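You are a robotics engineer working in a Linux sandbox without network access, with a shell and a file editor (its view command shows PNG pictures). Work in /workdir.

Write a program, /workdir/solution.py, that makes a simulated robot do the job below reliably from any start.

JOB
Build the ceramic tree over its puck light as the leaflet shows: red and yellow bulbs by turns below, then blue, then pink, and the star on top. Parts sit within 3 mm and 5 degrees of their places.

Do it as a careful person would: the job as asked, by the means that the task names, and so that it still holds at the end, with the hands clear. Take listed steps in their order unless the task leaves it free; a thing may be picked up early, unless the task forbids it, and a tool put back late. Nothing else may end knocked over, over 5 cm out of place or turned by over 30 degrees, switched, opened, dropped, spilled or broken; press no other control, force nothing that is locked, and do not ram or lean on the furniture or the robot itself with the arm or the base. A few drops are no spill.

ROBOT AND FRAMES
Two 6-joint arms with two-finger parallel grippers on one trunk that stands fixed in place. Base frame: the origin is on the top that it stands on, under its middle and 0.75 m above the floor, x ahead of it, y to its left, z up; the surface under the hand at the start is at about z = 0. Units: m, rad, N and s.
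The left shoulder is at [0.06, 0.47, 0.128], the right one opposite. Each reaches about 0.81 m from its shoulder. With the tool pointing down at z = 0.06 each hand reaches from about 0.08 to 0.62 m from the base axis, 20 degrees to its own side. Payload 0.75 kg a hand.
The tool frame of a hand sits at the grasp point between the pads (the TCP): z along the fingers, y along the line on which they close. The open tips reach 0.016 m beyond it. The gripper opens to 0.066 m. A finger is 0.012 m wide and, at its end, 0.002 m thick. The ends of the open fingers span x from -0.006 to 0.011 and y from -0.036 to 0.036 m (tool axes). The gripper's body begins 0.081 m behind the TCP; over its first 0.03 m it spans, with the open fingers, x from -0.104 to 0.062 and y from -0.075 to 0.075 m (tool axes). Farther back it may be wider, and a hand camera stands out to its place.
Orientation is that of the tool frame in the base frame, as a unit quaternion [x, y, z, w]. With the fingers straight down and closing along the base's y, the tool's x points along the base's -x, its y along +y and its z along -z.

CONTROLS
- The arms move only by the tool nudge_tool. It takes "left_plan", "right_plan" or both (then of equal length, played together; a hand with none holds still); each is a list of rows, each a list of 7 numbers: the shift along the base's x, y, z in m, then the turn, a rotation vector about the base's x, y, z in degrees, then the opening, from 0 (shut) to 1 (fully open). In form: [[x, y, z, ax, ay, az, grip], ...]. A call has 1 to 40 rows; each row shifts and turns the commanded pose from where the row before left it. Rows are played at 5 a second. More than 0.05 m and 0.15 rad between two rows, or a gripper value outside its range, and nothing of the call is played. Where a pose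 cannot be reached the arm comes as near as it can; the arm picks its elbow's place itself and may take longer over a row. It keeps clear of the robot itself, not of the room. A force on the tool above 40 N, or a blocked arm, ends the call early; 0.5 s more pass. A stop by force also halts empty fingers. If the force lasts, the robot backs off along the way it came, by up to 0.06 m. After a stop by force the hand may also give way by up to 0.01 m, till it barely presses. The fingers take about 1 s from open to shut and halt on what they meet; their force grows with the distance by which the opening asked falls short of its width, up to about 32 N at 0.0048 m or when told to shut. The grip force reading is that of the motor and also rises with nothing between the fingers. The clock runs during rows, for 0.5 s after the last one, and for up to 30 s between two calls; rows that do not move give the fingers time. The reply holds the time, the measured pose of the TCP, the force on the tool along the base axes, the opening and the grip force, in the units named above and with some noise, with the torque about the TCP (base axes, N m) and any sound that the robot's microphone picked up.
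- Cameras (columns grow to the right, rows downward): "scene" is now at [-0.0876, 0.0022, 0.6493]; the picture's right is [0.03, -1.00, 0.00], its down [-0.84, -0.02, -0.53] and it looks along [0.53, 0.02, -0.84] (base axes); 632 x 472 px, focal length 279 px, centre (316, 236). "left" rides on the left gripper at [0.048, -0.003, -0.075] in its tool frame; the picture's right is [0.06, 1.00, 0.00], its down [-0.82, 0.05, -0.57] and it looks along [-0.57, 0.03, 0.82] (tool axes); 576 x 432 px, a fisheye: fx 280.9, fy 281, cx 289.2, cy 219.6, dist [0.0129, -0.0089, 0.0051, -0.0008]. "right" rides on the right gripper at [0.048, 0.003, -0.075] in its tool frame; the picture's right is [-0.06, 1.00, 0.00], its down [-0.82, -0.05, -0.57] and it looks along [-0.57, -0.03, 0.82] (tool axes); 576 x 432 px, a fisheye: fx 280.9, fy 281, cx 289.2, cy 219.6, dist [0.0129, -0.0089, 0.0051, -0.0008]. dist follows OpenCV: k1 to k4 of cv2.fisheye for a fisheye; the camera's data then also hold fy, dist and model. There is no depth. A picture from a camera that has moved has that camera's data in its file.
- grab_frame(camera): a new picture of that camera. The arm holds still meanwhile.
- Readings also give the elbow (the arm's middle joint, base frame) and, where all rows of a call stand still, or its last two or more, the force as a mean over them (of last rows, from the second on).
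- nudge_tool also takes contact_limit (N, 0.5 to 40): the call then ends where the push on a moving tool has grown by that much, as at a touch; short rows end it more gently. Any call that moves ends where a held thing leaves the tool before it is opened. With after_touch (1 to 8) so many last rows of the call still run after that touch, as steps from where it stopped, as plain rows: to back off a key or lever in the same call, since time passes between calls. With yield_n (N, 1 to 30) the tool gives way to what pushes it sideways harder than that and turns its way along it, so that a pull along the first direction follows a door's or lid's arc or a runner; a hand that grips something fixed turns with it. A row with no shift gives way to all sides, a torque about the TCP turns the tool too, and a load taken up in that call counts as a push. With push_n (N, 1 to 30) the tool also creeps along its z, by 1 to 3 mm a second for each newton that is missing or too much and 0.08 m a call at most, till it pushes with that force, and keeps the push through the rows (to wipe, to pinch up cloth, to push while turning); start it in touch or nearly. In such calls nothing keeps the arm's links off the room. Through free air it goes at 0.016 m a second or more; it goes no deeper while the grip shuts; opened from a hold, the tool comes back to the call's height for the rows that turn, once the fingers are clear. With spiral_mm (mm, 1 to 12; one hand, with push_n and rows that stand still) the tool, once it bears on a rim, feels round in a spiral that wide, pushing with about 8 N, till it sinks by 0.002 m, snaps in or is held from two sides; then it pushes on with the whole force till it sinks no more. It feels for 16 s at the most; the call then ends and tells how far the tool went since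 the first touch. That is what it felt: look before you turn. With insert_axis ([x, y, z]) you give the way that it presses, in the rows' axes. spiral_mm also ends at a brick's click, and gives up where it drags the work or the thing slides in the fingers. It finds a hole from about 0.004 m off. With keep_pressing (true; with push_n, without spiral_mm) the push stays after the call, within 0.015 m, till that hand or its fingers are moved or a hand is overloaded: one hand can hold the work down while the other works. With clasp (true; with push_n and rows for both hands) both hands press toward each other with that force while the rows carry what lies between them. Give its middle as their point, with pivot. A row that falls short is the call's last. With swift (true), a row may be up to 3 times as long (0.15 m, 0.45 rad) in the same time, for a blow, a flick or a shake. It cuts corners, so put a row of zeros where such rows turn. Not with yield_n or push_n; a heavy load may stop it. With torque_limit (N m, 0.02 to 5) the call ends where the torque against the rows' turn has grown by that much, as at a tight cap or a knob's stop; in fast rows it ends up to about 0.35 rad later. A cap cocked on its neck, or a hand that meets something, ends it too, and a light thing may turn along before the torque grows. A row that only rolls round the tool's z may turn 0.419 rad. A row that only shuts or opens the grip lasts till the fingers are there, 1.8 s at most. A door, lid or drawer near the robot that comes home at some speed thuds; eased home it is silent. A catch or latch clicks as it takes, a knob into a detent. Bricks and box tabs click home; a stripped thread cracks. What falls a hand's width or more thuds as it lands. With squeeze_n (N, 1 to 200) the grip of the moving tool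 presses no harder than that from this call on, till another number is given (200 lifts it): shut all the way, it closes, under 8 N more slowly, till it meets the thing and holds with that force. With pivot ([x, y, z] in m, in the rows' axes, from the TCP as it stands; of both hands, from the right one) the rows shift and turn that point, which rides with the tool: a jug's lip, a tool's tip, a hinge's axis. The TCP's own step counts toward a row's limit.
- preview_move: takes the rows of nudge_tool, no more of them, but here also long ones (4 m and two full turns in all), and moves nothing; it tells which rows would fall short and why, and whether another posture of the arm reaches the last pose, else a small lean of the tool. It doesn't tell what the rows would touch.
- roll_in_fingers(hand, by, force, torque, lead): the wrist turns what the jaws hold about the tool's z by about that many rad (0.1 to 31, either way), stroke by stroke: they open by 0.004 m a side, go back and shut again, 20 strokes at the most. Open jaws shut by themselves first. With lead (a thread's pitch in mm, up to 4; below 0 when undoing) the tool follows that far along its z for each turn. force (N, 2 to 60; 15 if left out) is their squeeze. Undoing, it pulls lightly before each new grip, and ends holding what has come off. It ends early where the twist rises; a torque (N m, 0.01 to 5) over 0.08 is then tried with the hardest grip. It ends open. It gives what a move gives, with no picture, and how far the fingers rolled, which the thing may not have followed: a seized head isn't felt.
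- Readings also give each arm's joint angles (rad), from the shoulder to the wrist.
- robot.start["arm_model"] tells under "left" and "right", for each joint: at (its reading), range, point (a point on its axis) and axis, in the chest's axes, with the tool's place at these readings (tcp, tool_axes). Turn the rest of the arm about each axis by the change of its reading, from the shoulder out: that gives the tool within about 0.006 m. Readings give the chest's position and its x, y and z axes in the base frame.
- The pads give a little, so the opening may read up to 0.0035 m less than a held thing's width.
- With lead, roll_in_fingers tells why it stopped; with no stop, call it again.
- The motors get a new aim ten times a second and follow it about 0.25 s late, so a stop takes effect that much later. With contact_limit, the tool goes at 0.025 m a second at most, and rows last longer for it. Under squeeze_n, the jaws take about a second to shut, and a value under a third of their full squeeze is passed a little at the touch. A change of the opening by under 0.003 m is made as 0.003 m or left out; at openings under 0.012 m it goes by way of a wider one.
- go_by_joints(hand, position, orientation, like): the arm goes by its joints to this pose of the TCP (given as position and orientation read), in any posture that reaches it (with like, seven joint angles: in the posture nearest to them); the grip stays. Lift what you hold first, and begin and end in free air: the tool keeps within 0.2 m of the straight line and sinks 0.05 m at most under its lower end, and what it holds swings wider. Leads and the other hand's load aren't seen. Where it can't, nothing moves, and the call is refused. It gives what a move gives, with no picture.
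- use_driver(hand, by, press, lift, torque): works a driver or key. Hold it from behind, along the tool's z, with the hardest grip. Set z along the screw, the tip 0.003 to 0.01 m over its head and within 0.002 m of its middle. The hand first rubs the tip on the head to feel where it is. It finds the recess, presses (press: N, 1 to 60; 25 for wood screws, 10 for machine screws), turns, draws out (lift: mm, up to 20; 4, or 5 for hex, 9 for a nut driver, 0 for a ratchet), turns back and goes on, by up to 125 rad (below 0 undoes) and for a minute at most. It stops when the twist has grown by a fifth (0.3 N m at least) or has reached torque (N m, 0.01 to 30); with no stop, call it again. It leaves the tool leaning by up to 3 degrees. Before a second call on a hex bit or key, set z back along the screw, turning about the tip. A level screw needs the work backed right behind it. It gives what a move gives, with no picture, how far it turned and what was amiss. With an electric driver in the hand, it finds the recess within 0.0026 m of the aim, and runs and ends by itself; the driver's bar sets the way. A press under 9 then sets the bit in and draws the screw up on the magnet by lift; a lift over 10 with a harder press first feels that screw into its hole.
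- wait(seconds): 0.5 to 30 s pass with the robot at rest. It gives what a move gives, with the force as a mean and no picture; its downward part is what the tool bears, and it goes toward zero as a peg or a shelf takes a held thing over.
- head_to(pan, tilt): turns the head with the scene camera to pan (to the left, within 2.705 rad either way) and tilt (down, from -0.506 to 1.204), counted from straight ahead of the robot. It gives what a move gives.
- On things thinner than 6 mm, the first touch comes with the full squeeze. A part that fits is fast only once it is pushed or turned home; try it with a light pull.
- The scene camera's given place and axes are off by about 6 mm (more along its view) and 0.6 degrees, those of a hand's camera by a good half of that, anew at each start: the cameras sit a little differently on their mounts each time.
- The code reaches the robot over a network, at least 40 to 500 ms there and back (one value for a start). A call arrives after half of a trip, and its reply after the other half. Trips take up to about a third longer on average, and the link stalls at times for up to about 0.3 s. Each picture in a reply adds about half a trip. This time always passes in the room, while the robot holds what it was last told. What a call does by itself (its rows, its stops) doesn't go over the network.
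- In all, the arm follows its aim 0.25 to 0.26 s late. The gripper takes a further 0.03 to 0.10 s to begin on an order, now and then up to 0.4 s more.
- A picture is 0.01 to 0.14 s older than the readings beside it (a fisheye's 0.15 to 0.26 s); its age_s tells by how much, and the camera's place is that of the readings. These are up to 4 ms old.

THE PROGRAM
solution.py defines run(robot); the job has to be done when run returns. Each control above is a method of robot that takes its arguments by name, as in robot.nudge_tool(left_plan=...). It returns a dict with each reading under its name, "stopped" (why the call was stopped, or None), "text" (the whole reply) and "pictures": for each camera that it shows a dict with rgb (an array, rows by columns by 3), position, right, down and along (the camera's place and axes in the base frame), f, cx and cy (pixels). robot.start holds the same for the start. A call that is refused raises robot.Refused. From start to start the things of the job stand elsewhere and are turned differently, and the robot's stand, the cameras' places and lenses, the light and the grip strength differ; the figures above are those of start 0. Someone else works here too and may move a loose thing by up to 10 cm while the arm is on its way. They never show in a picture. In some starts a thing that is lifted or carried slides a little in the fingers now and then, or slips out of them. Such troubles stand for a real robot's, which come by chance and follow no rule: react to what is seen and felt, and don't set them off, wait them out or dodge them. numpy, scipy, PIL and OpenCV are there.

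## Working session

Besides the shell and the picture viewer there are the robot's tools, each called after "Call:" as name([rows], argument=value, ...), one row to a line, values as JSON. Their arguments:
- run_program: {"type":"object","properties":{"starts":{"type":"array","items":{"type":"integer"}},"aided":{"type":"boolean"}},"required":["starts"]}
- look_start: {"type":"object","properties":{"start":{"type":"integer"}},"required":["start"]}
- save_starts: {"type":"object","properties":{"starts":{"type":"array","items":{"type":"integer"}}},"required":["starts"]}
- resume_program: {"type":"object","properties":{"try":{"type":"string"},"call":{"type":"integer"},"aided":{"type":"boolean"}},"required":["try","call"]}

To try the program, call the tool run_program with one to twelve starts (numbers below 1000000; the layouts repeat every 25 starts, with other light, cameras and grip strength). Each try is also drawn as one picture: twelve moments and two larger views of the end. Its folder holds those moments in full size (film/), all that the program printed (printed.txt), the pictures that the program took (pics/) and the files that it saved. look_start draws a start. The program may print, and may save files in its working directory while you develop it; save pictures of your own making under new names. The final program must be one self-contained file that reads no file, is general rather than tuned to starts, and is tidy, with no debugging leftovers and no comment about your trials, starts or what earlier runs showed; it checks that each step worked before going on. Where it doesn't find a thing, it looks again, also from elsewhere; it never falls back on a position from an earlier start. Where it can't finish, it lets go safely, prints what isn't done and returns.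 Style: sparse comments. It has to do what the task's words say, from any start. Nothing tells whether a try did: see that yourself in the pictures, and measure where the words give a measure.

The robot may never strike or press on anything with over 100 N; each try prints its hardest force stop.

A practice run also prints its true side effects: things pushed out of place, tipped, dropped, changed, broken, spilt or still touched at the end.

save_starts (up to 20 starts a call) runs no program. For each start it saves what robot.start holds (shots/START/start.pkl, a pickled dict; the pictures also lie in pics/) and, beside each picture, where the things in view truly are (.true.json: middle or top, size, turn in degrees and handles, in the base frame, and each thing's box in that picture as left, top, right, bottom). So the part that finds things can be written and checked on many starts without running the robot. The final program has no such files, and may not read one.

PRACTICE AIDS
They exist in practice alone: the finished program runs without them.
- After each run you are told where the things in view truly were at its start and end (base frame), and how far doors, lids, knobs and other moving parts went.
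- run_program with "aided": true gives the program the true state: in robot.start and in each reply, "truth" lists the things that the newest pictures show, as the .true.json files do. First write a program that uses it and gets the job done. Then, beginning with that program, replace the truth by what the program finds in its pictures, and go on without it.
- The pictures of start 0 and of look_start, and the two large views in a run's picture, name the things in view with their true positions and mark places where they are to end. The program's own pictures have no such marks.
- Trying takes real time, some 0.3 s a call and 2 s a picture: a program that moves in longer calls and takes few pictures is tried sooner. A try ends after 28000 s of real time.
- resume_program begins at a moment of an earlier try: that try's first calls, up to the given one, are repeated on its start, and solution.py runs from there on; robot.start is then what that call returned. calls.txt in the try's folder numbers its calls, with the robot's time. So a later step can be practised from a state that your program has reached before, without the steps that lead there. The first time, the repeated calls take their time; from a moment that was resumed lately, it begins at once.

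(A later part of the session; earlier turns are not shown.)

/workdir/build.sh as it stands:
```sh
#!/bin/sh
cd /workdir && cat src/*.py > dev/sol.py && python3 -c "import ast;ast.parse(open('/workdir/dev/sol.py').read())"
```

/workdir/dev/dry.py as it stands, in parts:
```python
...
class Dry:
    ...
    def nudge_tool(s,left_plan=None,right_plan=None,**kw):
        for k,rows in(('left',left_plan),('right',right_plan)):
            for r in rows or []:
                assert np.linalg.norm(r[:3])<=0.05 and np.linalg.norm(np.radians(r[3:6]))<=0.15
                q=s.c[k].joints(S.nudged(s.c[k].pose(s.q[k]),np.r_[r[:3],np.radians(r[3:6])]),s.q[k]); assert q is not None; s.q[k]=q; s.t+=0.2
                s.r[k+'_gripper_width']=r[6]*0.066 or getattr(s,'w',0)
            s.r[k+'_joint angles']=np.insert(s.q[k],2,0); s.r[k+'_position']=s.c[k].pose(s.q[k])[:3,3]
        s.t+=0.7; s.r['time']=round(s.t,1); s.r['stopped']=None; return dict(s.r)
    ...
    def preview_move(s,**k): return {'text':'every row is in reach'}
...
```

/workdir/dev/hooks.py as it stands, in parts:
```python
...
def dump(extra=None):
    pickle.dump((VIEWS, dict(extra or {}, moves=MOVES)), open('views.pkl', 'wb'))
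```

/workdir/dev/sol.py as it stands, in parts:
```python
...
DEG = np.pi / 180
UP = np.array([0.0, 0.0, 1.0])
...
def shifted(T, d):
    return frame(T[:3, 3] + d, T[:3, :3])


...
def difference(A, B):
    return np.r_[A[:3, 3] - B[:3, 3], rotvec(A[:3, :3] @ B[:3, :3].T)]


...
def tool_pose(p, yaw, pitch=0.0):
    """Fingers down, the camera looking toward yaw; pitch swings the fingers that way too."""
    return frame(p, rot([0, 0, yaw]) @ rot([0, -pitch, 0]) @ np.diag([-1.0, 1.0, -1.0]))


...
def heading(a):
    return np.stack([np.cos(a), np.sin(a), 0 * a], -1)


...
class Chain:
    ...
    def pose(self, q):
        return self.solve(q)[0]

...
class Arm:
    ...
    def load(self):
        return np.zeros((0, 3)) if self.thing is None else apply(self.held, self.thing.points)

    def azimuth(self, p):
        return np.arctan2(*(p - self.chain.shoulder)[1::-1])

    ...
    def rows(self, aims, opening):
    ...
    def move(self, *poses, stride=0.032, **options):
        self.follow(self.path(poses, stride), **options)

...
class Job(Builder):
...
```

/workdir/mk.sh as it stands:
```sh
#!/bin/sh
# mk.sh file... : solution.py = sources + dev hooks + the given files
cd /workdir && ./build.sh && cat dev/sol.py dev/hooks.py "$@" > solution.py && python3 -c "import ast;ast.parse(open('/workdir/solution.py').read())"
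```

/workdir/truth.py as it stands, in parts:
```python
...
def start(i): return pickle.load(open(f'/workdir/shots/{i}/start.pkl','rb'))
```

Call:
run_program(starts=[0,1,2,4])

```text
start 0: the program ran to its end; ended at 930 s after 442 calls; force stops 0; side effects: none; picture: runs/012_start0/film.png
truly, at the start (base frame, m): puck light middle [0.191, -0.08, 0.018], turned 66.0 degrees; large tree tier middle [0.265, 0.294, 0.038], turned -111.0 degrees; red peg bulb middle [0.155, -0.265, 0.019], turned -27.0 degrees; yellow peg bulb middle [0.265, -0.369, 0.026], turned -90.0 degrees; red peg bulb middle [0.223, -0.201, 0.026], turned -90.0 degrees; yellow peg bulb middle [0.425, -0.279, 0.019], turned 86.0 degrees; red peg bulb middle [0.265, -0.243, 0.026], turned -90.0 degrees; yellow peg bulb middle [0.267, -0.148, 0.019], turned 176.0 degrees; medium tree tier middle [0.42, 0.092, 0.034], turned -82.0 degrees; blue peg bulb middle [0.223, -0.243, 0.026], turned -90.0 degrees; blue peg bulb middle [0.265, -0.327, 0.026], turned -90.0 degrees; blue peg bulb middle [0.487, -0.291, 0.019], turned -43.0 degrees; blue peg bulb middle [0.265, -0.201, 0.026], turned -90.0 degrees; blue peg bulb middle [0.313, -0.458, 0.019], turned 1.0 degrees; small tree tier middle [0.457, -0.14, 0.034], turned 8.0 degrees; pink peg bulb middle [0.402, -0.234, 0.019], turned 164.0 degrees
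truly, at the end (base frame, m): large tree tier middle [0.31, -0.05, 0.074], turned -150.0 degrees; red peg bulb middle [0.27, -0.119, 0.059], turned -34.0 degrees; yellow peg bulb middle [0.231, -0.051, 0.059], turned -95.0 degrees; red peg bulb middle [0.39, -0.05, 0.059], turned 32.0 degrees; yellow peg bulb middle [0.351, -0.119, 0.059], turned 170.0 degrees; red peg bulb middle [0.27, 0.018, 0.059], turned -22.0 degrees; yellow peg bulb middle [0.35, 0.018, 0.059], turned 171.0 degrees; medium tree tier middle [0.315, -0.051, 0.126], turned -113.0 degrees; blue peg bulb middle [0.281, -0.001, 0.115], turned -23.0 degrees; blue peg bulb middle [0.362, -0.072, 0.115], turned 13.0 degrees; blue peg bulb middle [0.255, -0.061, 0.115], turned -155.0 degrees; blue peg bulb middle [0.348, -0.007, 0.115], turned 93.0 degrees; blue peg bulb middle [0.305, -0.105, 0.115], turned 84.0 degrees; small tree tier middle [0.306, -0.044, 0.174], turned 31.0 degrees; pink peg bulb middle [0.346, -0.049, 0.163], turned -56.0 degrees; pink peg bulb middle [0.293, -0.081, 0.163], turned -77.0 degrees
a pose is out of reach of the right arm
The tree is built.

start 1: the program ran to its end; ended at 794 s after 447 calls; force stops 0; side effects: none; picture: runs/012_start1/film.png
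truly, at the start (base frame, m): puck light middle [0.172, -0.01, 0.018], turned 140.0 degrees; large tree tier middle [0.241, 0.259, 0.038], turned 1.0 degrees; red peg bulb middle [0.145, -0.275, 0.019], turned -40.0 degrees; yellow peg bulb middle [0.392, -0.29, 0.019], turned -11.0 degrees; red peg bulb middle [0.223, -0.201, 0.026], turned -90.0 degrees; yellow peg bulb middle [0.27, -0.15, 0.019], turned 104.0 degrees; red peg bulb middle [0.265, -0.243, 0.026], turned -90.0 degrees; yellow peg bulb middle [0.302, -0.152, 0.019], turned 130.0 degrees; medium tree tier middle [0.429, 0.087, 0.034], turned -81.0 degrees; blue peg bulb middle [0.223, -0.243, 0.026], turned -90.0 degrees; blue peg bulb middle [0.265, -0.327, 0.026], turned -90.0 degrees; blue peg bulb middle [0.307, -0.327, 0.026], turned -90.0 degrees; blue peg bulb middle [0.265, -0.201, 0.026], turned -90.0 degrees; blue peg bulb middle [0.055, -0.259, 0.019], turned -145.0 degrees; small tree tier middle [0.457, -0.075, 0.034], turned 168.0 degrees; pink peg bulb middle [0.307, -0.243, 0.026], turned -90.0 degrees
truly, at the end (base frame, m): large tree tier middle [0.31, -0.05, 0.074], turned -30.0 degrees; red peg bulb middle [0.27, -0.119, 0.059], turned -46.0 degrees; yellow peg bulb middle [0.35, -0.118, 0.059], turned 90.0 degrees; red peg bulb middle [0.27, 0.019, 0.059], turned -24.0 degrees; yellow peg bulb middle [0.231, -0.05, 0.059], turned 8.0 degrees; red peg bulb middle [0.389, -0.049, 0.059], turned 45.0 degrees; yellow peg bulb middle [0.349, 0.019, 0.059], turned 70.0 degrees; medium tree tier middle [0.315, -0.051, 0.126], turned -116.0 degrees; blue peg bulb middle [0.283, 0.001, 0.115], turned -26.0 degrees; blue peg bulb middle [0.255, -0.059, 0.115], turned -134.0 degrees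; blue peg bulb middle [0.361, -0.073, 0.115], turned -27.0 degrees; blue peg bulb middle [0.349, -0.008, 0.115], turned -98.0 degrees; blue peg bulb middle [0.303, -0.105, 0.115], turned -153.0 degrees; small tree tier middle [0.306, -0.056, 0.174], turned 151.0 degrees; pink peg bulb middle [0.346, -0.049, 0.163], turned 47.0 degrees; pink peg bulb middle [0.292, -0.081, 0.163], turned -78.0 degrees
The tree is built.

start 2: the program ran to its end; ended at 692 s after 382 calls; force stops 3, the hardest at 136 N; side effects: none; picture: runs/012_start2/film.png
truly, at the start (base frame, m): puck light middle [0.212, 0.064, 0.018], turned 48.0 degrees; large tree tier middle [0.394, 0.352, 0.038], turned 15.0 degrees; red peg bulb middle [0.139, -0.33, 0.019], turned 173.0 degrees; yellow peg bulb middle [0.178, -0.324, 0.019], turned -30.0 degrees; red peg bulb middle [0.158, -0.155, 0.019], turned 48.0 degrees; yellow peg bulb middle [0.307, -0.285, 0.026], turned -90.0 degrees; red peg bulb middle [0.265, -0.243, 0.026], turned -90.0 degrees; yellow peg bulb middle [0.4, -0.171, 0.019], turned 147.0 degrees; medium tree tier middle [0.416, 0.129, 0.034], turned 2.0 degrees; blue peg bulb middle [0.211, -0.104, 0.019], turned 72.0 degrees; blue peg bulb middle [0.265, -0.327, 0.026], turned -90.0 degrees; blue peg bulb middle [0.307, -0.327, 0.026], turned -90.0 degrees; blue peg bulb middle [0.265, -0.201, 0.026], turned -90.0 degrees; blue peg bulb middle [0.171, -0.4, 0.019], turned -55.0 degrees; small tree tier middle [0.453, -0.057, 0.034], turned 127.0 degrees; pink peg bulb middle [0.357, -0.231, 0.019], turned -26.0 degrees
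truly, at the end (base frame, m): large tree tier middle [0.31, -0.051, 0.074], turned -30.0 degrees; red peg bulb middle [0.269, -0.12, 0.059], turned 168.0 degrees; yellow peg bulb middle [0.23, -0.051, 0.059], turned -83.0 degrees; red peg bulb middle [0.389, -0.051, 0.059], turned 165.0 degrees; yellow peg bulb middle [0.349, -0.12, 0.059], turned -7.0 degrees; red peg bulb middle [0.27, 0.019, 0.059], turned -24.0 degrees; yellow peg bulb middle [0.35, 0.018, 0.059], turned 176.0 degrees; medium tree tier middle [0.314, -0.046, 0.126], turned -42.0 degrees; blue peg bulb middle [0.348, -0.008, 0.115], turned 48.0 degrees; blue peg bulb middle [0.255, -0.062, 0.115], turned -132.0 degrees; blue peg bulb middle [0.361, -0.073, 0.115], turned -26.0 degrees; blue peg bulb middle [0.281, -0.001, 0.115], turned 158.0 degrees; blue peg bulb middle [0.171, -0.4, 0.019], turned -55.0 degrees; small tree tier middle [0.453, -0.057, 0.034], turned 127.0 degrees; pink peg bulb middle [0.357, -0.231, 0.019], turned -26.0 degrees; pink peg bulb middle [0.11, -0.268, 0.019], turned 46.0 degrees
the blue bulb was not caught
the blue bulb was not caught
the blue bulb was not caught
the right arm was stopped: stopped in row 6 (right hand): the force on the tool passed its limit at 47 N (the readings are from after the stop); the commanded pose is now the measured one
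the blue bulb was not caught
the right arm was stopped: stopped in row 6 (right hand): the force on the tool passed its limit at 136 N (the readings are from after the stop); the commanded pose is now the measured one
Gave up: a step failed again and again. Not done: blue bulb, small tier, pink bulb, pink bulb, pink bulb, star.

start 4: the program ran to its end; ended at 513 s after 329 calls; force stops 0; side effects: none; picture: runs/012_start4/film.png
truly, at the start (base frame, m): puck light middle [0.084, -0.027, 0.018], turned 31.0 degrees; large tree tier middle [0.28, 0.343, 0.038], turned 113.0 degrees; red peg bulb middle [0.079, -0.262, 0.019], turned -88.0 degrees; yellow peg bulb middle [0.265, -0.369, 0.026], turned -90.0 degrees; red peg bulb middle [0.183, -0.077, 0.019], turned 153.0 degrees; yellow peg bulb middle [0.401, -0.284, 0.019], turned -124.0 degrees; red peg bulb middle [0.265, -0.243, 0.026], turned -90.0 degrees; yellow peg bulb middle [0.333, -0.141, 0.019], turned -59.0 degrees; medium tree tier middle [0.301, 0.132, 0.034], turned -64.0 degrees; blue peg bulb middle [0.079, -0.127, 0.019], turned 176.0 degrees; blue peg bulb middle [0.265, -0.327, 0.026], turned -90.0 degrees; blue peg bulb middle [0.47, -0.26, 0.019], turned 146.0 degrees; blue peg bulb middle [0.239, -0.163, 0.019], turned -106.0 degrees; blue peg bulb middle [0.17, -0.387, 0.006], turned -51.0 degrees; small tree tier middle [0.438, -0.11, 0.034], turned -77.0 degrees; pink peg bulb middle [0.307, -0.243, 0.026], turned -90.0 degrees
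truly, at the end (base frame, m): large tree tier middle [0.31, -0.05, 0.074], turned 90.0 degrees; red peg bulb middle [0.27, -0.118, 0.059], turned -94.0 degrees; yellow peg bulb middle [0.23, -0.05, 0.059], turned -95.0 degrees; red peg bulb middle [0.389, -0.05, 0.059], turned -112.0 degrees; yellow peg bulb middle [0.349, -0.119, 0.059], turned -19.0 degrees; red peg bulb middle [0.27, 0.019, 0.059], turned -18.0 degrees; yellow peg bulb middle [0.35, 0.019, 0.059], turned -101.0 degrees; medium tree tier middle [0.315, -0.051, 0.126], turned -115.0 degrees; blue peg bulb middle [0.079, -0.127, 0.019], turned 176.0 degrees; blue peg bulb middle [0.265, -0.327, 0.026], turned -90.0 degrees; blue peg bulb middle [0.47, -0.26, 0.019], turned 146.0 degrees; blue peg bulb middle [0.239, -0.163, 0.019], turned -106.0 degrees; blue peg bulb middle [0.17, -0.387, 0.006], turned -51.0 degrees; small tree tier middle [0.438, -0.11, 0.034], turned -77.0 degrees; pink peg bulb middle [0.306, -0.242, 0.026], turned -90.0 degrees; pink peg bulb middle [0.223, -0.285, 0.026], turned -90.0 degrees
the left arm was stopped: stopped in row 5 (left hand): the held thing left the tool; the commanded pose is now the measured one
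the blue bulb was not caught
the blue bulb was not caught
the right arm was stopped: stopped in row 2 (right hand): the arm was blocked (arm near the robot's body); the commanded pose is now the measured one
the blue bulb was not caught
the blue bulb was not caught
the blue bulb was not caught
Gave up: a step failed again and again. Not done: blue bulb, blue bulb, blue bulb, blue bulb, blue bulb, small tier, pink bulb, pink bulb, pink bulb, star.
```

View /workdir/runs/012_start0/film.png

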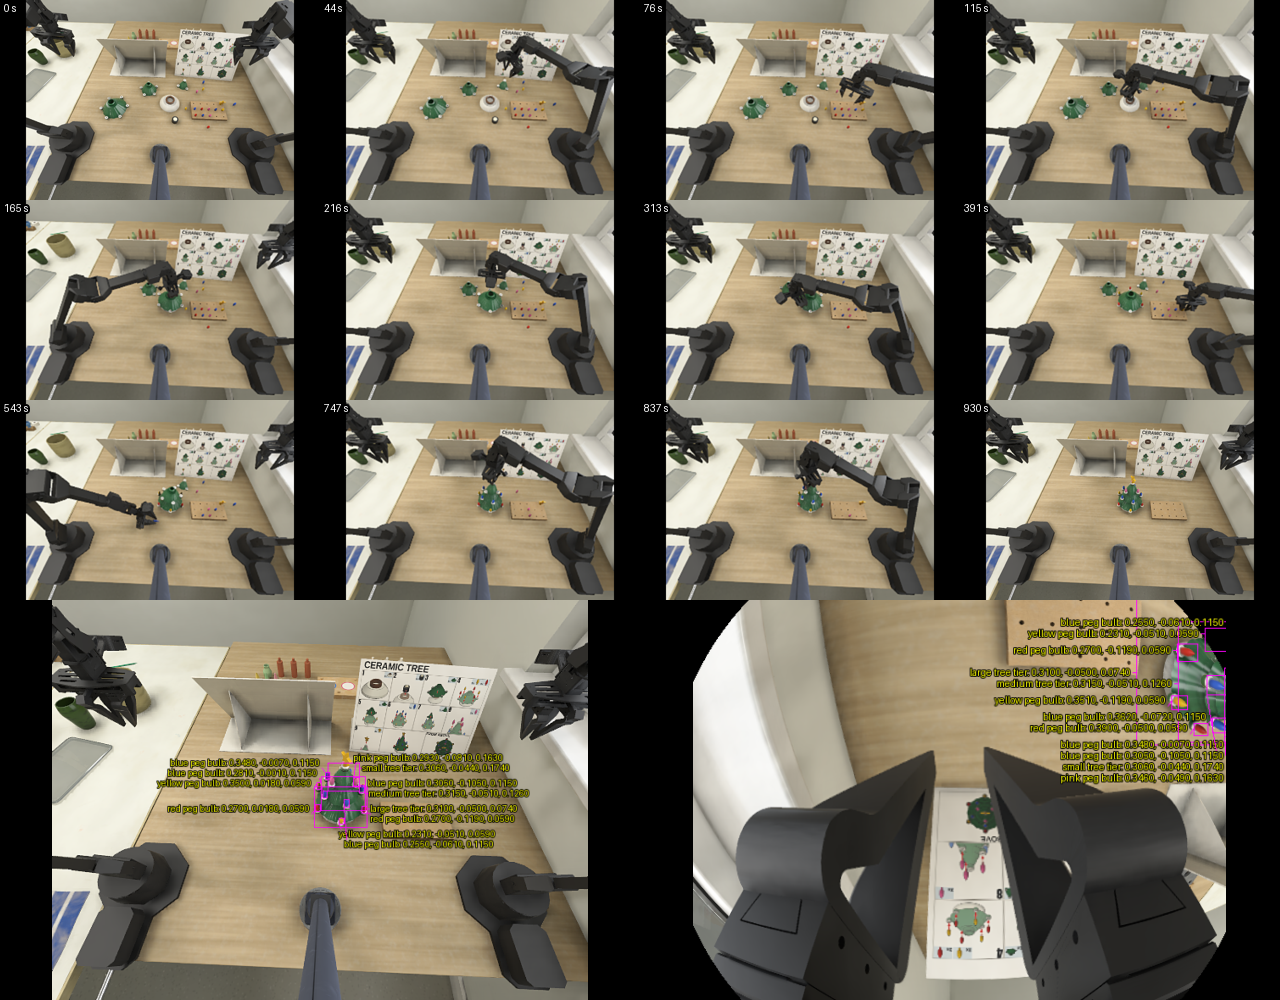

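```bash
cd /workdir; grep -n "STEP\|TROUBLE\|REDO" runs/012_start2/log.txt | tail -22; awk '/fit_bulb.*blue/{c++} c>=5' runs/012_start2/log.txt | cut -c1-230 | head -90
```

```text
212:STEP fit_bulb ['large tier', 'yellow']
241:STEP fit_bulb ['large tier', 'red']
270:STEP fit_bulb ['large tier', 'yellow']
302:STEP fit_bulb ['large tier', 'red']
333:STEP fit_bulb ['large tier', 'yellow']
363:STEP fit_tier ['medium tier']
420:STEP fit_bulb ['medium tier', 'blue']
453:STEP fit_bulb ['medium tier', 'blue']
482:STEP fit_bulb ['medium tier', 'blue']
512:STEP fit_bulb ['medium tier', 'blue']
542:STEP fit_bulb ['medium tier', 'blue']
561:TROUBLE the blue bulb was not caught
562:STEP fit_bulb ['medium tier', 'blue']
585:TROUBLE the blue bulb was not caught
587:STEP fit_bulb ['medium tier', 'blue']
612:TROUBLE the blue bulb was not caught
613:STEP fit_bulb ['medium tier', 'blue']
636:TROUBLE the right arm was stopped: stopped in row 6 (right hand): the force on the tool passed its limit at 47 N (the readings are from after the stop); the commanded pose is now the measured one
638:STEP fit_bulb ['medium tier', 'blue']
661:TROUBLE the blue bulb was not caught
662:STEP fit_bulb ['medium tier', 'blue']
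685:TROUBLE the right arm was stopped: stopped in row 6 (right hand): the force on the tool passed its limit at 136 N (the readings are from after the stop); the commanded pose is now the measured one
STEP fit_bulb ['medium tier', 'blue']
  plan ('blue bulb', np.float64(0.06), 'right', 0)
  plan ('blue bulb', np.float64(0.06), 'right', 0)
   move travel r [ 172.4 -398.1   67.7] err [ 0.9  1.7  2.2 -0.  -0.2  0. ] w 27.8 F [0.2 0.7 0.8] 574.4  
   drift [ 0.3 -0.7 -0.1] model [ 0.  -0.1  0.1]
 view 69 pick/install right 574.4
   fit blue bulb 0.62 [0.3 1.1 0.3 0.  0.  0. ]
   fit blue bulb 0.62 [0.3 1.2 0.  0.  0.  0. ]
  sight ('blue bulb', np.True_, array([ 170.2, -399.7,   -0. ,    0. ,    0. ,    0. ]), 'moved', array([0.3, 1.2, 0. , 0. , 0. , 0. ]))
   move settle r [ 172.4 -398.3   65.5] err [ 0.6  0.2  9.1  0.1 -0.3  0. ] w 27.8 F [-0.1  0.3  1.5] 575.9  
   move settle r [ 172.3 -398.4   65.4] err [ 0.4  0.1  8.9  0.1 -0.2  0. ] w 27.8 F [-0.4 -1.   1.7] 576.8  
   move settle r [ 172.1 -398.5   65.2] err [ 0.3  0.   8.7  0.1 -0.2  0. ] w 27.8 F [-0.9  0.1  2.5] 577.8  
   move settle r [ 171.9 -398.6   65.1] err [ 0.1 -0.1  8.6  0.1 -0.2  0. ] w 27.8 F [-1.6 -0.4  2.1] 578.8  
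   move pick r [ 171.8 -398.7   65. ] err [ 0.1 -0.4 30.6 -0.  -0.2 -0.1] w 27.8 F [-0.4 -0.2  0.9] 579.7  
   move settle r [ 171.7 -398.8   64.7] err [-0.  -0.5 34.3 -0.1 -0.1 -0.1] w 27.8 F [ 0.5 -0.5  1.6] 580.7  
   move settle r [ 171.7 -398.8   64.5] err [-0.  -0.6 34.2 -0.  -0.2 -0.1] w 27.8 F [ 1.5 -1.2  2. ] 581.7  
   move pick r [ 171.5 -399.1   63.9] err [0. 0. 0. 0. 0. 0.] w 0.0 F [-0.5 -0.2  1.5] 584.1  
   move let_go r [ 171.3 -398.8   63.9] err [0. 0. 0. 0. 0. 0.] w 12.0 F [-0.2  0.2  1. ] 585.5  
   move let_go r [ 178.7 -397.    96.7] err [ 7.4  1.9 -2.3 -0.2 -0.  -0.3] w 12.0 F [ 0.8  0.7 -0.2] 587.9  
TROUBLE the blue bulb was not caught
STEP fit_bulb ['medium tier', 'blue']
   move travel r [ 199.1 -383.5   95.9] err [ 6.5  2.  -6.7 -0.6  0.  -0.1] w 66.0 F [-0.6 -1.1 -1.8] 589.5  
   drift [ 0.4 -0.4 -0.1] model [ 0.  -0.2  0. ]
 view 70 look_at/inspect right 589.5
  sight ('blue bulb', True, array([ 169.6, -399.8,   -0. ,    0. ,    0. ,    0. ]), 'moved', array([-0.6, -0.1,  0. ,  0. ,  0. ,  0. ]))
  plan ('blue bulb', np.float64(0.06), 'right', 0)
  plan ('blue bulb', np.float64(0.06), 'right', 0)
   move travel r [ 165.5 -402.2   81.2] err [-5.6 -3.8 15.8 -0.1  0.2 -0.6] w 51.0 F [1.6 1.7 0.6] 591.4  
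   drift [-0.3 -0.7 -0.1] model [-0.1 -0.  -0. ]
 view 71 pick/install right 591.4
   fit blue bulb 0.67 [ 0.8 -0.3 -0.   0.   0.   0. ]
   fit blue bulb 0.67 [ 0.8 -0.3  0.   0.   0.   0. ]
  sight ('blue bulb', np.True_, array([ 170.4, -400.1,   -0. ,    0. ,    0. ,    0. ]), 'moved', array([ 0.8, -0.3,  0. ,  0. ,  0. ,  0. ]))
   move settle r [ 165.2 -402.    81.1] err [-6.7 -3.3 24.7  0.   0.1 -0.3] w 30.0 F [1.1 1.8 0.7] 592.8  
   move settle r [ 165.1 -402.    81. ] err [-6.8 -3.4 24.6  0.   0.1 -0.3] w 27.0 F [0.4 1.5 0.3] 594.3  
   move settle r [ 164.8 -402.1   80.8] err [-7.1 -3.4 24.4  0.   0.2 -0.3] w 27.0 F [1.  1.6 0.2] 595.3  
   move settle r [ 164.8 -402.1   80.7] err [-7.2 -3.5 24.3 -0.   0.2 -0.3] w 27.0 F [ 0.7  1.7 -0.1] 596.2  
   move pick r [ 164.7 -402.1   80.7] err [-7.1 -3.7 46.4 -0.1  0.1 -0.4] w 27.0 F [1.2 0.8 0.8] 597.2  
   move settle r [ 164.7 -402.2   80.5] err [-7.1 -3.8 50.2 -0.1  0.1 -0.4] w 27.0 F [0.2 0.5 1.1] 598.2  
   move settle r [ 164.7 -402.2   80.6] err [-7.2 -3.8 50.3 -0.   0.1 -0.4] w 27.0 F [ 0.8  0.5 -0.1] 599.2  
   move pick r [ 164.3 -400.6   80.7] err [0. 0. 0. 0. 0. 0.] w 0.0 F [ 1.6  2.2 -0.4] 601.6  
   move let_go r [ 165.7 -402.7   80.8] err [0. 0. 0. 0. 0. 0.] w 12.0 F [ 1.   1.7 -0.5] 602.9  
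   move let_go r [ 283.3 -328.3   35.8] err [116.7  76.4 -80.7  -0.9  -0.3   4.4] w 12.0 F [-0.1 -0.5 -0.1] 605.3  
TROUBLE the blue bulb was not caught
   move recover r [ 344.4 -260.5   70.9] err [60.2 68.4 -0.4  6.2  0.4  0.3] w 12.0 F [-1.5 -0.1 -0.9] 607.5  
STEP fit_bulb ['medium tier', 'blue']
   move travel r [ 479.9 -207.8   21.5] err [284.9 181.4 -81.9   6.9 -17.6  17. ] w 65.5 F [7.1 4.7 3.3] 609.5  stopped in row 6 (right hand): the force on the tool passed its limit at 40 N (the readings are from after the stop); 
   move travel r [ 339.1 -451.4  309.9] err [-0.9 -0.1  9.9 -0.1 -0.9  0.2] w 65.8 F [-1.4 -0.3 -1.9] 613.3  
   move travel r [ 196.5 -389.5  105.8] err [-0.   0.4  3.2  0.1 -0.1 -0. ] w 65.8 F [0.5 0.3 0.9] 616.8  
   drift [ 0.2 -0.1  0.2] model [-0.1 -0.   0. ]
 view 72 look_at/inspect right 616.8
  sight ('blue bulb', True, array([ 169.8, -399.8,   -0. ,    0. ,    0. ,    0. ]), 'moved', array([-3.8,  3.5, -0. ,  0. ,  0. ,  0. ]))
  plan ('blue bulb', np.float64(0.06), 'right', 0)
  plan ('blue bulb', np.float64(0.06), 'right', 0)
   move travel r [ 172.3 -399.    66.4] err [ 0.8 -0.3  0.9  0.3 -0.5  0.2] w 42.0 F [-0.5 -0.2  0.2] 619.5  
   drift [ 0.2 -0.6  0. ] model [-0.  -0.2  0.2]
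 view 73 pick/install right 619.5
   fit blue bulb 0.66 [0.2 0.  0.  0.  0.  0. ]
   fit blue bulb 0.66 [0.2 0.  0.  0.  0.  0. ]
  sight ('blue bulb', np.True_, array([ 170. , -399.8,   -0. ,    0. ,    0. ,    0. ]), 'moved', array([0.2, 0. , 0. , 0. , 0. , 0. ]))
   move settle r [ 172.1 -398.6   66.3] err [ 0.4 -0.   9.8  0.3 -0.4  0.4] w 30.0 F [-0.7 -0.4  1. ] 621.0  
   move settle r [ 171.9 -398.9   65.9] err [ 0.3 -0.3  9.4  0.3 -0.4  0.3] w 30.0 F [-0.6  0.   1.3] 622.0  
   move settle r [ 171.7 -399.1   65.8] err [ 0.1 -0.5  9.3  0.2 -0.4  0.3] w 30.0 F [0.8 0.  1.7] 623.0  
   move settle r [ 171.6 -399.2   65.6] err [-0.1 -0.6  9.1  0.2 -0.4  0.3] w 30.0 F [0.1 0.6 1.7] 624.0  
   move pick r [ 171.5 -399.3   65.5] err [-0.1 -0.9 31.1  0.1 -0.4  0.1] w 30.0 F [ 0.2 -0.3  0.7] 624.9  
   move settle r [ 171.5 -399.3   65.3] err [-0.  -1.  34.9  0.1 -0.4  0.1] w 30.0 F [-0.8  0.2  0.8] 626.0  
   move settle r [ 171.3 -399.4   65.2] err [-0.2 -1.1 34.9  0.1 -0.4  0.1] w 30.0 F [-0.6 -0.2  2.2] 627.0  
   move pick r [ 171.6 -400.5   64.6] err [0. 0. 0. 0. 0. 0.] w 0.0 F [0.5 0.  0.4] 629.5  
   move let_go r [ 170.9 -399.5   64.4] err [0. 0. 0. 0. 0. 0.] w 12.0 F [ 0.9 -0.5  0.9] 630.9  
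   move let_go r [ 179.1 -396.1  100. ] err [ 8.2  3.5  0.6 -0.4 -0.3 -0.2] w 12.0 F [ 0.9  1.4 -0.2] 633.3  
TROUBLE the blue bulb was not caught
STEP fit_bulb ['medium tier', 'blue']
   move travel r [ 202.  -382.9   91.9] err [  9.5   2.8 -10.8  -1.   -0.2  -0.3] w 65.4 F [-1.  -1.1 -2. ] 634.9  
   drift [ 0.4 -0.3  0.3] model [ 0.1 -0.1 -0. ]
 view 74 look_at/inspect right 634.9
  sight ('blue bulb', True, array([ 170.1, -399.9,   -0. ,    0. ,    0. ,    0. ]), 'moved', array([ 0.1, -0.1,  0. ,  0. ,  0. ,  0. ]))
  plan ('blue bulb', np.float64(0.06), 'right', 0)
  plan ('blue bulb', np.float64(0.06), 'right', 0)
   move travel r [ 165.8 -401.7   83.8] err [-5.9 -3.2 18.4 -0.1  0.3 -0.2] w 50.4 F [2.1 1.2 1.7] 636.8  
   drift [ 0.4 -1.  -0.4] model [ 0.1 -0.1 -0. ]
 view 75 pick/install right 636.8
   fit blue bulb 0.68 [ 0.4  0.4 -0.   0.   0.   0. ]
   fit blue bulb 0.68 [0.4 0.4 0.  0.  0.  0. ]
  sight ('blue bulb', np.True_, array([ 170.5, -399.5,   -0. ,    0. ,    0. ,    0. ]), 'moved', array([0.4, 0.4, 0. , 0. , 0. , 0. ]))
   move settle r [ 165.6 -402.5   83.5] err [-6.4 -4.5 27.1 -0.1  0.2 -0.1] w 29.4 F [0.6 0.6 0.6] 638.2  
   move settle r [ 165.5 -402.6   83.3] err [-6.5 -4.6 26.9 -0.1  0.2 -0.1] w 29.4 F [0.9 1.1 0.2] 639.2  
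   move settle r [ 165.4 -402.7   83.3] err [-6.6 -4.7 26.9 -0.1  0.2 -0.2] w 29.4 F [ 1.4  0.5 -0.2] 640.1  
   move settle r [ 165.4 -402.7   83.2] err [-6.6 -4.7 26.8 -0.1  0.3 -0.2] w 29.4 F [ 0.8  1.5 -1.5] 641.1  
   move pick r [ 165.3 -402.8   83.2] err [-6.6 -5.  48.8 -0.2  0.2 -0.3] w 29.4 F [1.3 0.3 0.2] 642.1  
   move settle r [ 165.3 -402.8   83.1] err [-6.6 -5.1 52.8 -0.2  0.2 -0.3] w 29.4 F [ 1.5  1.1 -0.1] 643.1  
```

```bash
cd /workdir; ls runs/012_start2; grep -n "57[4-9]\.\|58[0-9]\." runs/012_start2/calls.txt | cut -c1-420 | head -20; echo; grep -n "TROUBLE\|REDO" runs/012_start4/log.txt runs/012_start0/log.txt; awk '/fit_bulb.*blue/{c++} c>=1' runs/012_start4/log.txt | cut -c1-230 | head -60
```

```text
calls.txt
film
film.png
log.txt
pics
printed.txt
solution.py
views.pkl
294:294 574.4 s nudge_tool
295:295 574.6 s grab_frame
296:296 575.9 s nudge_tool
297:297 576.8 s nudge_tool
298:298 577.8 s nudge_tool
299:299 578.8 s nudge_tool
300:300 579.7 s nudge_tool
301:301 580.7 s nudge_tool
302:302 581.7 s nudge_tool
303:303 584.1 s nudge_tool
304:304 585.5 s nudge_tool
305:305 587.9 s nudge_tool
306:306 589.5 s nudge_tool
307:307 589.8 s grab_frame

runs/012_start4/log.txt:396:TROUBLE the left arm was stopped: stopped in row 5 (left hand): the held thing left the tool; the commanded pose is now the measured one
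runs/012_start4/log.txt:480:TROUBLE the blue bulb was not caught
runs/012_start4/log.txt:509:TROUBLE the blue bulb was not caught
runs/012_start4/log.txt:538:TROUBLE the right arm was stopped: stopped in row 2 (right hand): the arm was blocked (arm near the robot's body); the commanded pose is now the measured one
runs/012_start4/log.txt:565:TROUBLE the blue bulb was not caught
runs/012_start4/log.txt:592:TROUBLE the blue bulb was not caught
runs/012_start4/log.txt:621:TROUBLE the blue bulb was not caught
runs/012_start0/log.txt:452:TROUBLE a pose is out of reach of the right arm
STEP fit_bulb ['medium tier', 'blue']
  plan ('blue bulb', inf, None, None)
  plan ('blue bulb', inf, None, None)
  plan ('blue bulb', inf, None, None)
  plan ('blue bulb', inf, None, None)
  plan ('blue bulb', inf, None, None)
  plan ('blue bulb', np.float64(0.28), 'right', 90)
  plan ('blue bulb', np.float64(0.28), 'right', 90)
   move travel r [ 174.6 -386.1   54.6] err [ 1.7  0.4  2.6  0.2 -0.4  0.4] w 28.4 F [0.4 1.8 0.9] 425.2  
   drift [-0.5 -0.5 -0.1] model [-0.1 -0.1  0.1]
 view 61 pick/lay_elsewhere right 425.2
   fit blue bulb 0.92 [-1.   0.2 -0.5  0.   0.  -0.9]
   fit blue bulb 0.92 [-1.1  0.1  0.   0.   0.  -0.9]
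  sight ('blue bulb', np.True_, array([ 155. , -400.6,    6.1,  -30.7,   86.1,   30.7]), 'moved', array([-1.1,  0.1,  0. ,  0. ,  0. , -0.9]))
   move settle r [ 170.3 -388.4   44.4] err [-1.8 -1.6  1.4 -0.4  0.5  0.4] w 28.4 F [ 0.2 -0.3  1.7] 426.4  
   move settle r [ 170.2 -388.5   44.3] err [-1.9 -1.7  1.2 -0.4  0.5  0.4] w 28.4 F [-0.5 -0.1  1.8] 427.2  
   move settle r [ 170.  -388.6   44.1] err [-2.1 -1.8  1.1 -0.4  0.5  0.4] w 28.4 F [-0.2  0.9  1.7] 428.0  
   move settle r [ 169.9 -388.6   44. ] err [-2.2 -1.8  1.  -0.4  0.6  0.4] w 28.4 F [-0.3 -0.1  1.3] 428.8  
   move pick r [ 169.8 -388.8   43.9] err [-2.7 -1.1 22.6 -0.3  0.7  0.7] w 28.4 F [-0.2  0.   0.6] 429.6  
   move settle r [ 169.8 -388.9   43.8] err [-2.7 -1.1 26.5 -0.2  0.7  0.7] w 28.4 F [-0.5 -0.3  0.9] 430.4  
   move settle r [ 169.8 -388.9   43.6] err [-2.7 -1.1 26.3 -0.2  0.7  0.7] w 28.4 F [ 0.2 -0.5  1.9] 431.2  
   move pick r [ 169.1 -389.2   42.3] err [0. 0. 0. 0. 0. 0.] w 0.0 F [-0.3 -0.5 -0.9] 433.6  
   move let_go r [ 169.1 -389.1   42.4] err [0. 0. 0. 0. 0. 0.] w 11.9 F [-0.6 -0.4 -0.1] 434.8  
   move let_go r [ 171.3 -385.1   76.9] err [ 2.2  3.9 -0.4 -0.   0.1  0.9] w 11.9 F [2.8 2.1 0.4] 437.0  
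TROUBLE the blue bulb was not caught
STEP fit_bulb ['medium tier', 'blue']
   move travel r [ 181.1 -377.3   90. ] err [ 0.2  2.7 -1.   0.3 -0.4  0.7] w 65.6 F [ 0.6 -0.1  0. ] 438.2  
   drift [-0.5 -0.5  0.3] model [-0.1 -0.1  0.1]
 view 62 look_at/inspect right 438.2
  sight ('blue bulb', True, array([ 155.4, -400.4,    6.1,  -30.7,   86.1,   30.7]), 'moved', array([ 0.4,  0.2,  0. , -0. , -0. , -0. ]))
  plan ('blue bulb', inf, None, None)
  plan ('blue bulb', inf, None, None)
  plan ('blue bulb', inf, None, None)
  plan ('blue bulb', inf, None, None)
  plan ('blue bulb', inf, None, None)
  plan ('blue bulb', np.float64(0.27), 'right', 90)
  plan ('blue bulb', np.float64(0.27), 'right', 90)
   move travel r [ 167.3 -389.1   50.8] err [-5.3 -2.4 -1.2 -0.7  1.   0.2] w 47.5 F [-0.8 -1.3  0.5] 440.0  
   drift [-0.1 -0.1  0.2] model [-0.   0.1  0.1]
 view 63 pick/lay_elsewhere right 440.0
   fit blue bulb 0.94 [-0.1 -0.5 -0.3 -0.  -0.  -0.2]
   fit blue bulb 0.93 [-0.2 -0.6  0.   0.  -0.  -0.2]
  sight ('blue bulb', np.True_, array([ 155.2, -401. ,    6.1,  -30.6,   86.2,   30.6]), 'moved', array([-0.2, -0.6,  0. ,  0. , -0. , -0.2]))
   move settle r [ 166.8 -390.2   48.1] err [-5.7 -2.7  5.  -0.6  1.1  0.4] w 29.7 F [-0.1 -0.3  1.6] 441.1  
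   move settle r [ 166.6 -390.5   47.3] err [-5.9 -3.   4.2 -0.6  1.1  0.4] w 29.7 F [-0.5  0.5  1.8] 441.9  
   move settle r [ 166.7 -390.4   47.1] err [-5.8 -3.   4.  -0.6  1.   0.4] w 29.7 F [ 0.3 -0.5  1.9] 442.7  
   move settle r [ 166.5 -390.6   46.9] err [-6.  -3.1  3.8 -0.6  1.1  0.4] w 29.7 F [-0.1 -0.8  2.2] 443.5  
   move pick r [ 166.4 -390.7   46.8] err [-6.4 -2.4 25.5 -0.4  1.2  0.6] w 29.7 F [ 0.  -0.9  1.2] 444.3  
   move settle r [ 166.3 -390.8   46.7] err [-6.6 -2.3 29.4 -0.4  1.3  0.7] w 29.7 F [-0.3  0.   1.9] 445.1  
   move settle r [ 166.3 -390.6   46.8] err [-6.6 -2.1 29.4 -0.3  1.3  0.7] w 29.7 F [ 0.  -1.   1.2] 445.9  
   move pick r [ 166.5 -390.7   46. ] err [0. 0. 0. 0. 0. 0.] w 0.0 F [-0.4  0.4  1. ] 448.3  
   move let_go r [ 166.5 -390.8   45.8] err [0. 0. 0. 0. 0. 0.] w 11.9 F [0.1 0.4 0.9] 449.5  
   move let_go r [ 178.3 -376.6   90.5] err [12.  13.8  9.8  0.2  0.6  0.8] w 11.9 F [ 0.9  1.9 -1. ] 451.7  
TROUBLE the blue bulb was not caught
STEP fit_bulb ['medium tier', 'blue']
   move travel r [ 175.3 -377.9   97.4] err [-5.7  3.   6.5  1.4  0.4  0.9] w 65.3 F [2.  0.7 0.7] 452.9  
   drift [-0.3 -0.4  0.1] model [-0. -0.  0.]
 view 64 look_at/inspect right 452.9
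  sight ('blue bulb', True, array([ 155. , -400.2,    6.1,  -30.5,   86.2,   30.5]), 'moved', array([-0.2,  0.7,  0. ,  0. ,  0. , -0. ]))
  plan ('blue bulb', inf, None, None)
```

```bash
cd /workdir; cat > dev/exp5.py <<'EOF'

def run(robot):
    job = Job(robot); arm = job.right
    out = []
    def prev(T):
        A = arm.chain.pose(arm.aim); rows = []
        for U in (shifted(T, 0.15 * UP), T):
            d = difference(U, A); A = U
            rows.append([*d[:3].tolist(), *np.degrees(d[3:]).tolist(), 0.4])
        return robot.preview_move(right_plan=rows)
    az = arm.azimuth(np.array([0.171, -0.4, 0]))
    r = prev(tool_pose([0.171, -0.4, 0.03], az)); print({k: v for k, v in r.items() if k != 'pictures'})
    r = prev(tool_pose([0.3, -0.3, 0.03], az)); print({k: v for k, v in r.items() if k != 'pictures'})
    for pitch in (0, -20, 20):
      for turn in (0, 45, 90, 135, 170):
        for rad in (0.10, 0.12, 0.14, 0.16, 0.18, 0.20, 0.23):
            T = tool_pose(arm.chain.shoulder * [1, 1, 0] + rad * heading(np.array(az)) + 0.03 * UP, az + turn * DEG, pitch * DEG)
            r = prev(T); out.append((pitch, turn, rad, r['text']))
    pickle.dump(out, open('prev.pkl', 'wb'))
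    T = tool_pose([0.171, -0.4, 0.12], az)
    arm.move(T); print(arm.reply['text'])
    arm.move(shifted(T, -0.07 * UP), free=False); print(arm.reply['text']); print(list(arm.reply))
    r = arm.reply
    r = robot.go_by_joints(hand='right', position=[0.25, -0.35, 0.15], orientation=r['right_orientation']); print(r['text'])
    r = robot.go_by_joints(hand='right', position=r['right_position'], orientation=r['right_orientation']); print(r['text'])
    r = robot.nudge_tool(right_plan=[[0, 0, 0, 0, 0, 0, 1]] * 2); print(r['right_position'], r['time'])
EOF
./mk.sh dev/exp5.py; python3 -c "
import pickle;s=pickle.load(open('shots/4/start.pkl','rb'));print([k for k in s]); print(s['text'][:1500])"
```

```text
['stopped', 'text', 'time', 'left_position', 'left_orientation', 'left_wrist_force', 'left_wrist_torque', 'left_gripper_width', 'left_gripper_force', 'left_joint angles', 'left_elbow', 'right_position', 'right_orientation', 'right_wrist_force', 'right_wrist_torque', 'right_gripper_width', 'right_gripper_force', 'right_joint angles', 'right_elbow', 'chest position', 'chest axes', 'head pan, tilt', 'pictures', 'arm_model']
time: 0.0
left_position: [0.3534, 0.031, 0.2201]
left_orientation: [0.001, 1.0, 0.006, -0.004]
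left_wrist_force: [-0.8, 0.1, -0.6]
left_wrist_torque: [-0.01, -0.06, 0.03]
left_gripper_width: 0.0659
left_gripper_force: 0.1
left_joint angles: [0.983, 0.838, 0.0, 0.265, 0.0, 2.053, 0.979]
left_elbow: [0.2061, 0.2509, 0.2839]
right_position: [0.2752, -0.2235, 0.324]
right_orientation: [-0.001, 1.0, -0.004, -0.004]
right_wrist_force: [-0.4, -0.4, 0.1]
right_wrist_torque: [-0.02, 0.0, 0.03]
right_gripper_width: 0.0659
right_gripper_force: 0.1
right_joint angles: [0.853, -0.052, 0.0, 1.307, 0.002, 1.895, 0.852]
right_elbow: [0.0889, -0.4371, 0.4309]
chest position: [-0.0001, 0.0001, 0.128]
chest axes: [[1.0, -0.0002, 0.0], [0.0002, 1.0, 0.0], [0.0, 0.0, 1.0]]
head pan, tilt: [0.134, 1.028]
```

Call:
run_program(starts=[24])

```text
start 24: the program ran to its end; ended at 29 s after 112 calls; force stops 0; side effects: none; picture: runs/013_start24/film.png
truly, at the start (base frame, m): puck light middle [0.133, 0.068, 0.018], turned -19.0 degrees; large tree tier middle [0.346, 0.302, 0.038], turned -104.0 degrees; red peg bulb middle [0.057, -0.265, 0.019], turned 176.0 degrees; yellow peg bulb middle [0.342, -0.387, 0.026], turned -62.0 degrees; red peg bulb middle [0.3, -0.149, 0.019], turned -67.0 degrees; yellow peg bulb middle [0.34, -0.293, 0.026], turned -62.0 degrees; red peg bulb middle [0.283, -0.275, 0.026], turned -62.0 degrees; yellow peg bulb middle [0.3, -0.218, 0.026], turned -62.0 degrees; medium tree tier middle [0.429, 0.094, 0.034], turned -65.0 degrees; blue peg bulb middle [0.048, -0.092, 0.019], turned 68.0 degrees; blue peg bulb middle [0.322, -0.349, 0.026], turned -62.0 degrees; blue peg bulb middle [0.359, -0.33, 0.026], turned -62.0 degrees; blue peg bulb middle [0.263, -0.238, 0.026], turned -62.0 degrees; blue peg bulb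 middle [0.112, -0.312, 0.019], turned -26.0 degrees; small tree tier middle [0.448, -0.121, 0.034], turned 108.0 degrees; pink peg bulb middle [0.32, -0.256, 0.026], turned -62.0 degrees
truly, at the end (base frame, m): puck light middle [0.133, 0.068, 0.018], turned -19.0 degrees; large tree tier middle [0.346, 0.302, 0.038], turned -104.0 degrees; red peg bulb middle [0.057, -0.265, 0.019], turned 176.0 degrees; yellow peg bulb middle [0.342, -0.387, 0.026], turned -62.0 degrees; red peg bulb middle [0.3, -0.149, 0.019], turned -67.0 degrees; yellow peg bulb middle [0.34, -0.293, 0.026], turned -62.0 degrees; red peg bulb middle [0.283, -0.275, 0.026], turned -62.0 degrees; yellow peg bulb middle [0.3, -0.218, 0.026], turned -62.0 degrees; medium tree tier middle [0.429, 0.094, 0.034], turned -65.0 degrees; blue peg bulb middle [0.048, -0.092, 0.019], turned 68.0 degrees; blue peg bulb middle [0.322, -0.349, 0.026], turned -62.0 degrees; blue peg bulb middle [0.359, -0.33, 0.026], turned -62.0 degrees; blue peg bulb middle [0.263, -0.238, 0.026], turned -62.0 degrees; blue peg bulb middle [0.112, -0.312, 0.019], turned -26.0 degrees; small tree tier middle [0.448, -0.121, 0.034], turned 108.0 degrees; pink peg bulb middle [0.32, -0.256, 0.026], turned -62.0 degrees
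2, -0.007]
right_wrist_force: [0.5, 1.1, 0.0]
right_wrist_torque: [-0.06, 0.05, -0.04]
right_gripper_width: 0.066
right_gripper_force: 0.0
right_joint angles: [0.56, -0.593, 0.0, 2.733, 0.009, 1.016, -0.01]
right_elbow: [-0.041, -0.533, 0.4099]
right joints allow a turn about the tool's z of: [0.175, 0.0]
chest position: [0.0001, -0.0001, 0.1281]
chest axes: [[1.0, 0.0, 0.0], [0.0, 1.0, 0.0], [0.0, 0.0, 1.0]]
head pan, tilt: [0.093, 1.094]
['stopped', 'text', 'time', 'left_position', 'left_orientation', 'left_wrist_force', 'left_wrist_torque', 'left_gripper_width', 'left_gripper_force', 'left_joint angles', 'left_elbow', 'right_position', 'right_orientation', 'right_wrist_force', 'right_wrist_torque', 'right_gripper_width', 'right_gripper_force', 'right_joint angles', 'right_elbow', "right joints allow a turn about the tool's z of", 'chest position', 'chest axes', 'head pan, tilt', 'pictures']
time: 26.8
left_position: [0.3502, 0.0533, 0.2215]
left_orientation: [0.001, 1.0, 0.006, -0.003]
left_wrist_force: [0.6, 0.8, 0.6]
left_wrist_torque: [-0.02, -0.01, 0.02]
left_gripper_width: 0.066
left_gripper_force: 0.1
left_joint angles: [0.963, 0.62, 0.0, 0.67, 0.0, 1.868, 0.96]
left_elbow: [0.1871, 0.287, 0.3378]
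right_position: [0.2469, -0.3515, 0.1458]
right_orientation: [-0.279, 0.96, 0.001, -0.01]
right_wrist_force: [-1.1, -1.6, -2.7]
right_wrist_torque: [0.05, -0.06, 0.01]
right_gripper_width: 0.066
right_gripper_force: 0.1
right_joint angles: [0.559, -0.405, 0.0, 2.251, 0.007, 1.314, -0.009]
right_elbow: [0.006, -0.504, 0.4271]
chest position: [0.0001, -0.0001, 0.1281]
chest axes: [[1.0, 0.0, 0.0], [0.0, 1.0, 0.0], [0.0, 0.0, 1.0]]
head pan, tilt: [0.093, 1.094]
time: 27.7
left_position: [0.3501, 0.0533, 0.2215]
left_orientation: [0.001, 1.0, 0.006, -0.003]
left_wrist_force: [0.5, 0.1, -0.5]
left_wrist_torque: [-0.06, 0.0, 0.01]
left_gripper_width: 0.066
left_gripper_force: 0.0
left_joint angles: [0.963, 0.62, 0.0, 0.67, 0.0, 1.868, 0.96]
left_elbow: [0.1871, 0.287, 0.3378]
right_position: [0.2472, -0.3514, 0.1459]
right_orientation: [-0.279, 0.96, 0.0, -0.012]
right_wrist_force: [0.3, -0.5, 0.4]
right_wrist_torque: [-0.01, 0.02, 0.03]
right_gripper_width: 0.066
right_gripper_force: 0.1
right_joint angles: [0.559, -0.401, 0.0, 2.25, 0.007, 1.318, -0.009]
right_elbow: [0.0072, -0.5031, 0.4269]
chest position: [0.0001, -0.0001, 0.1281]
chest axes: [[1.0, 0.0, 0.0], [0.0, 1.0, 0.0], [0.0, 0.0, 1.0]]
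head pan, tilt: [0.093, 1.094]
[0.247, -0.3515, 0.1457] 28.8
```

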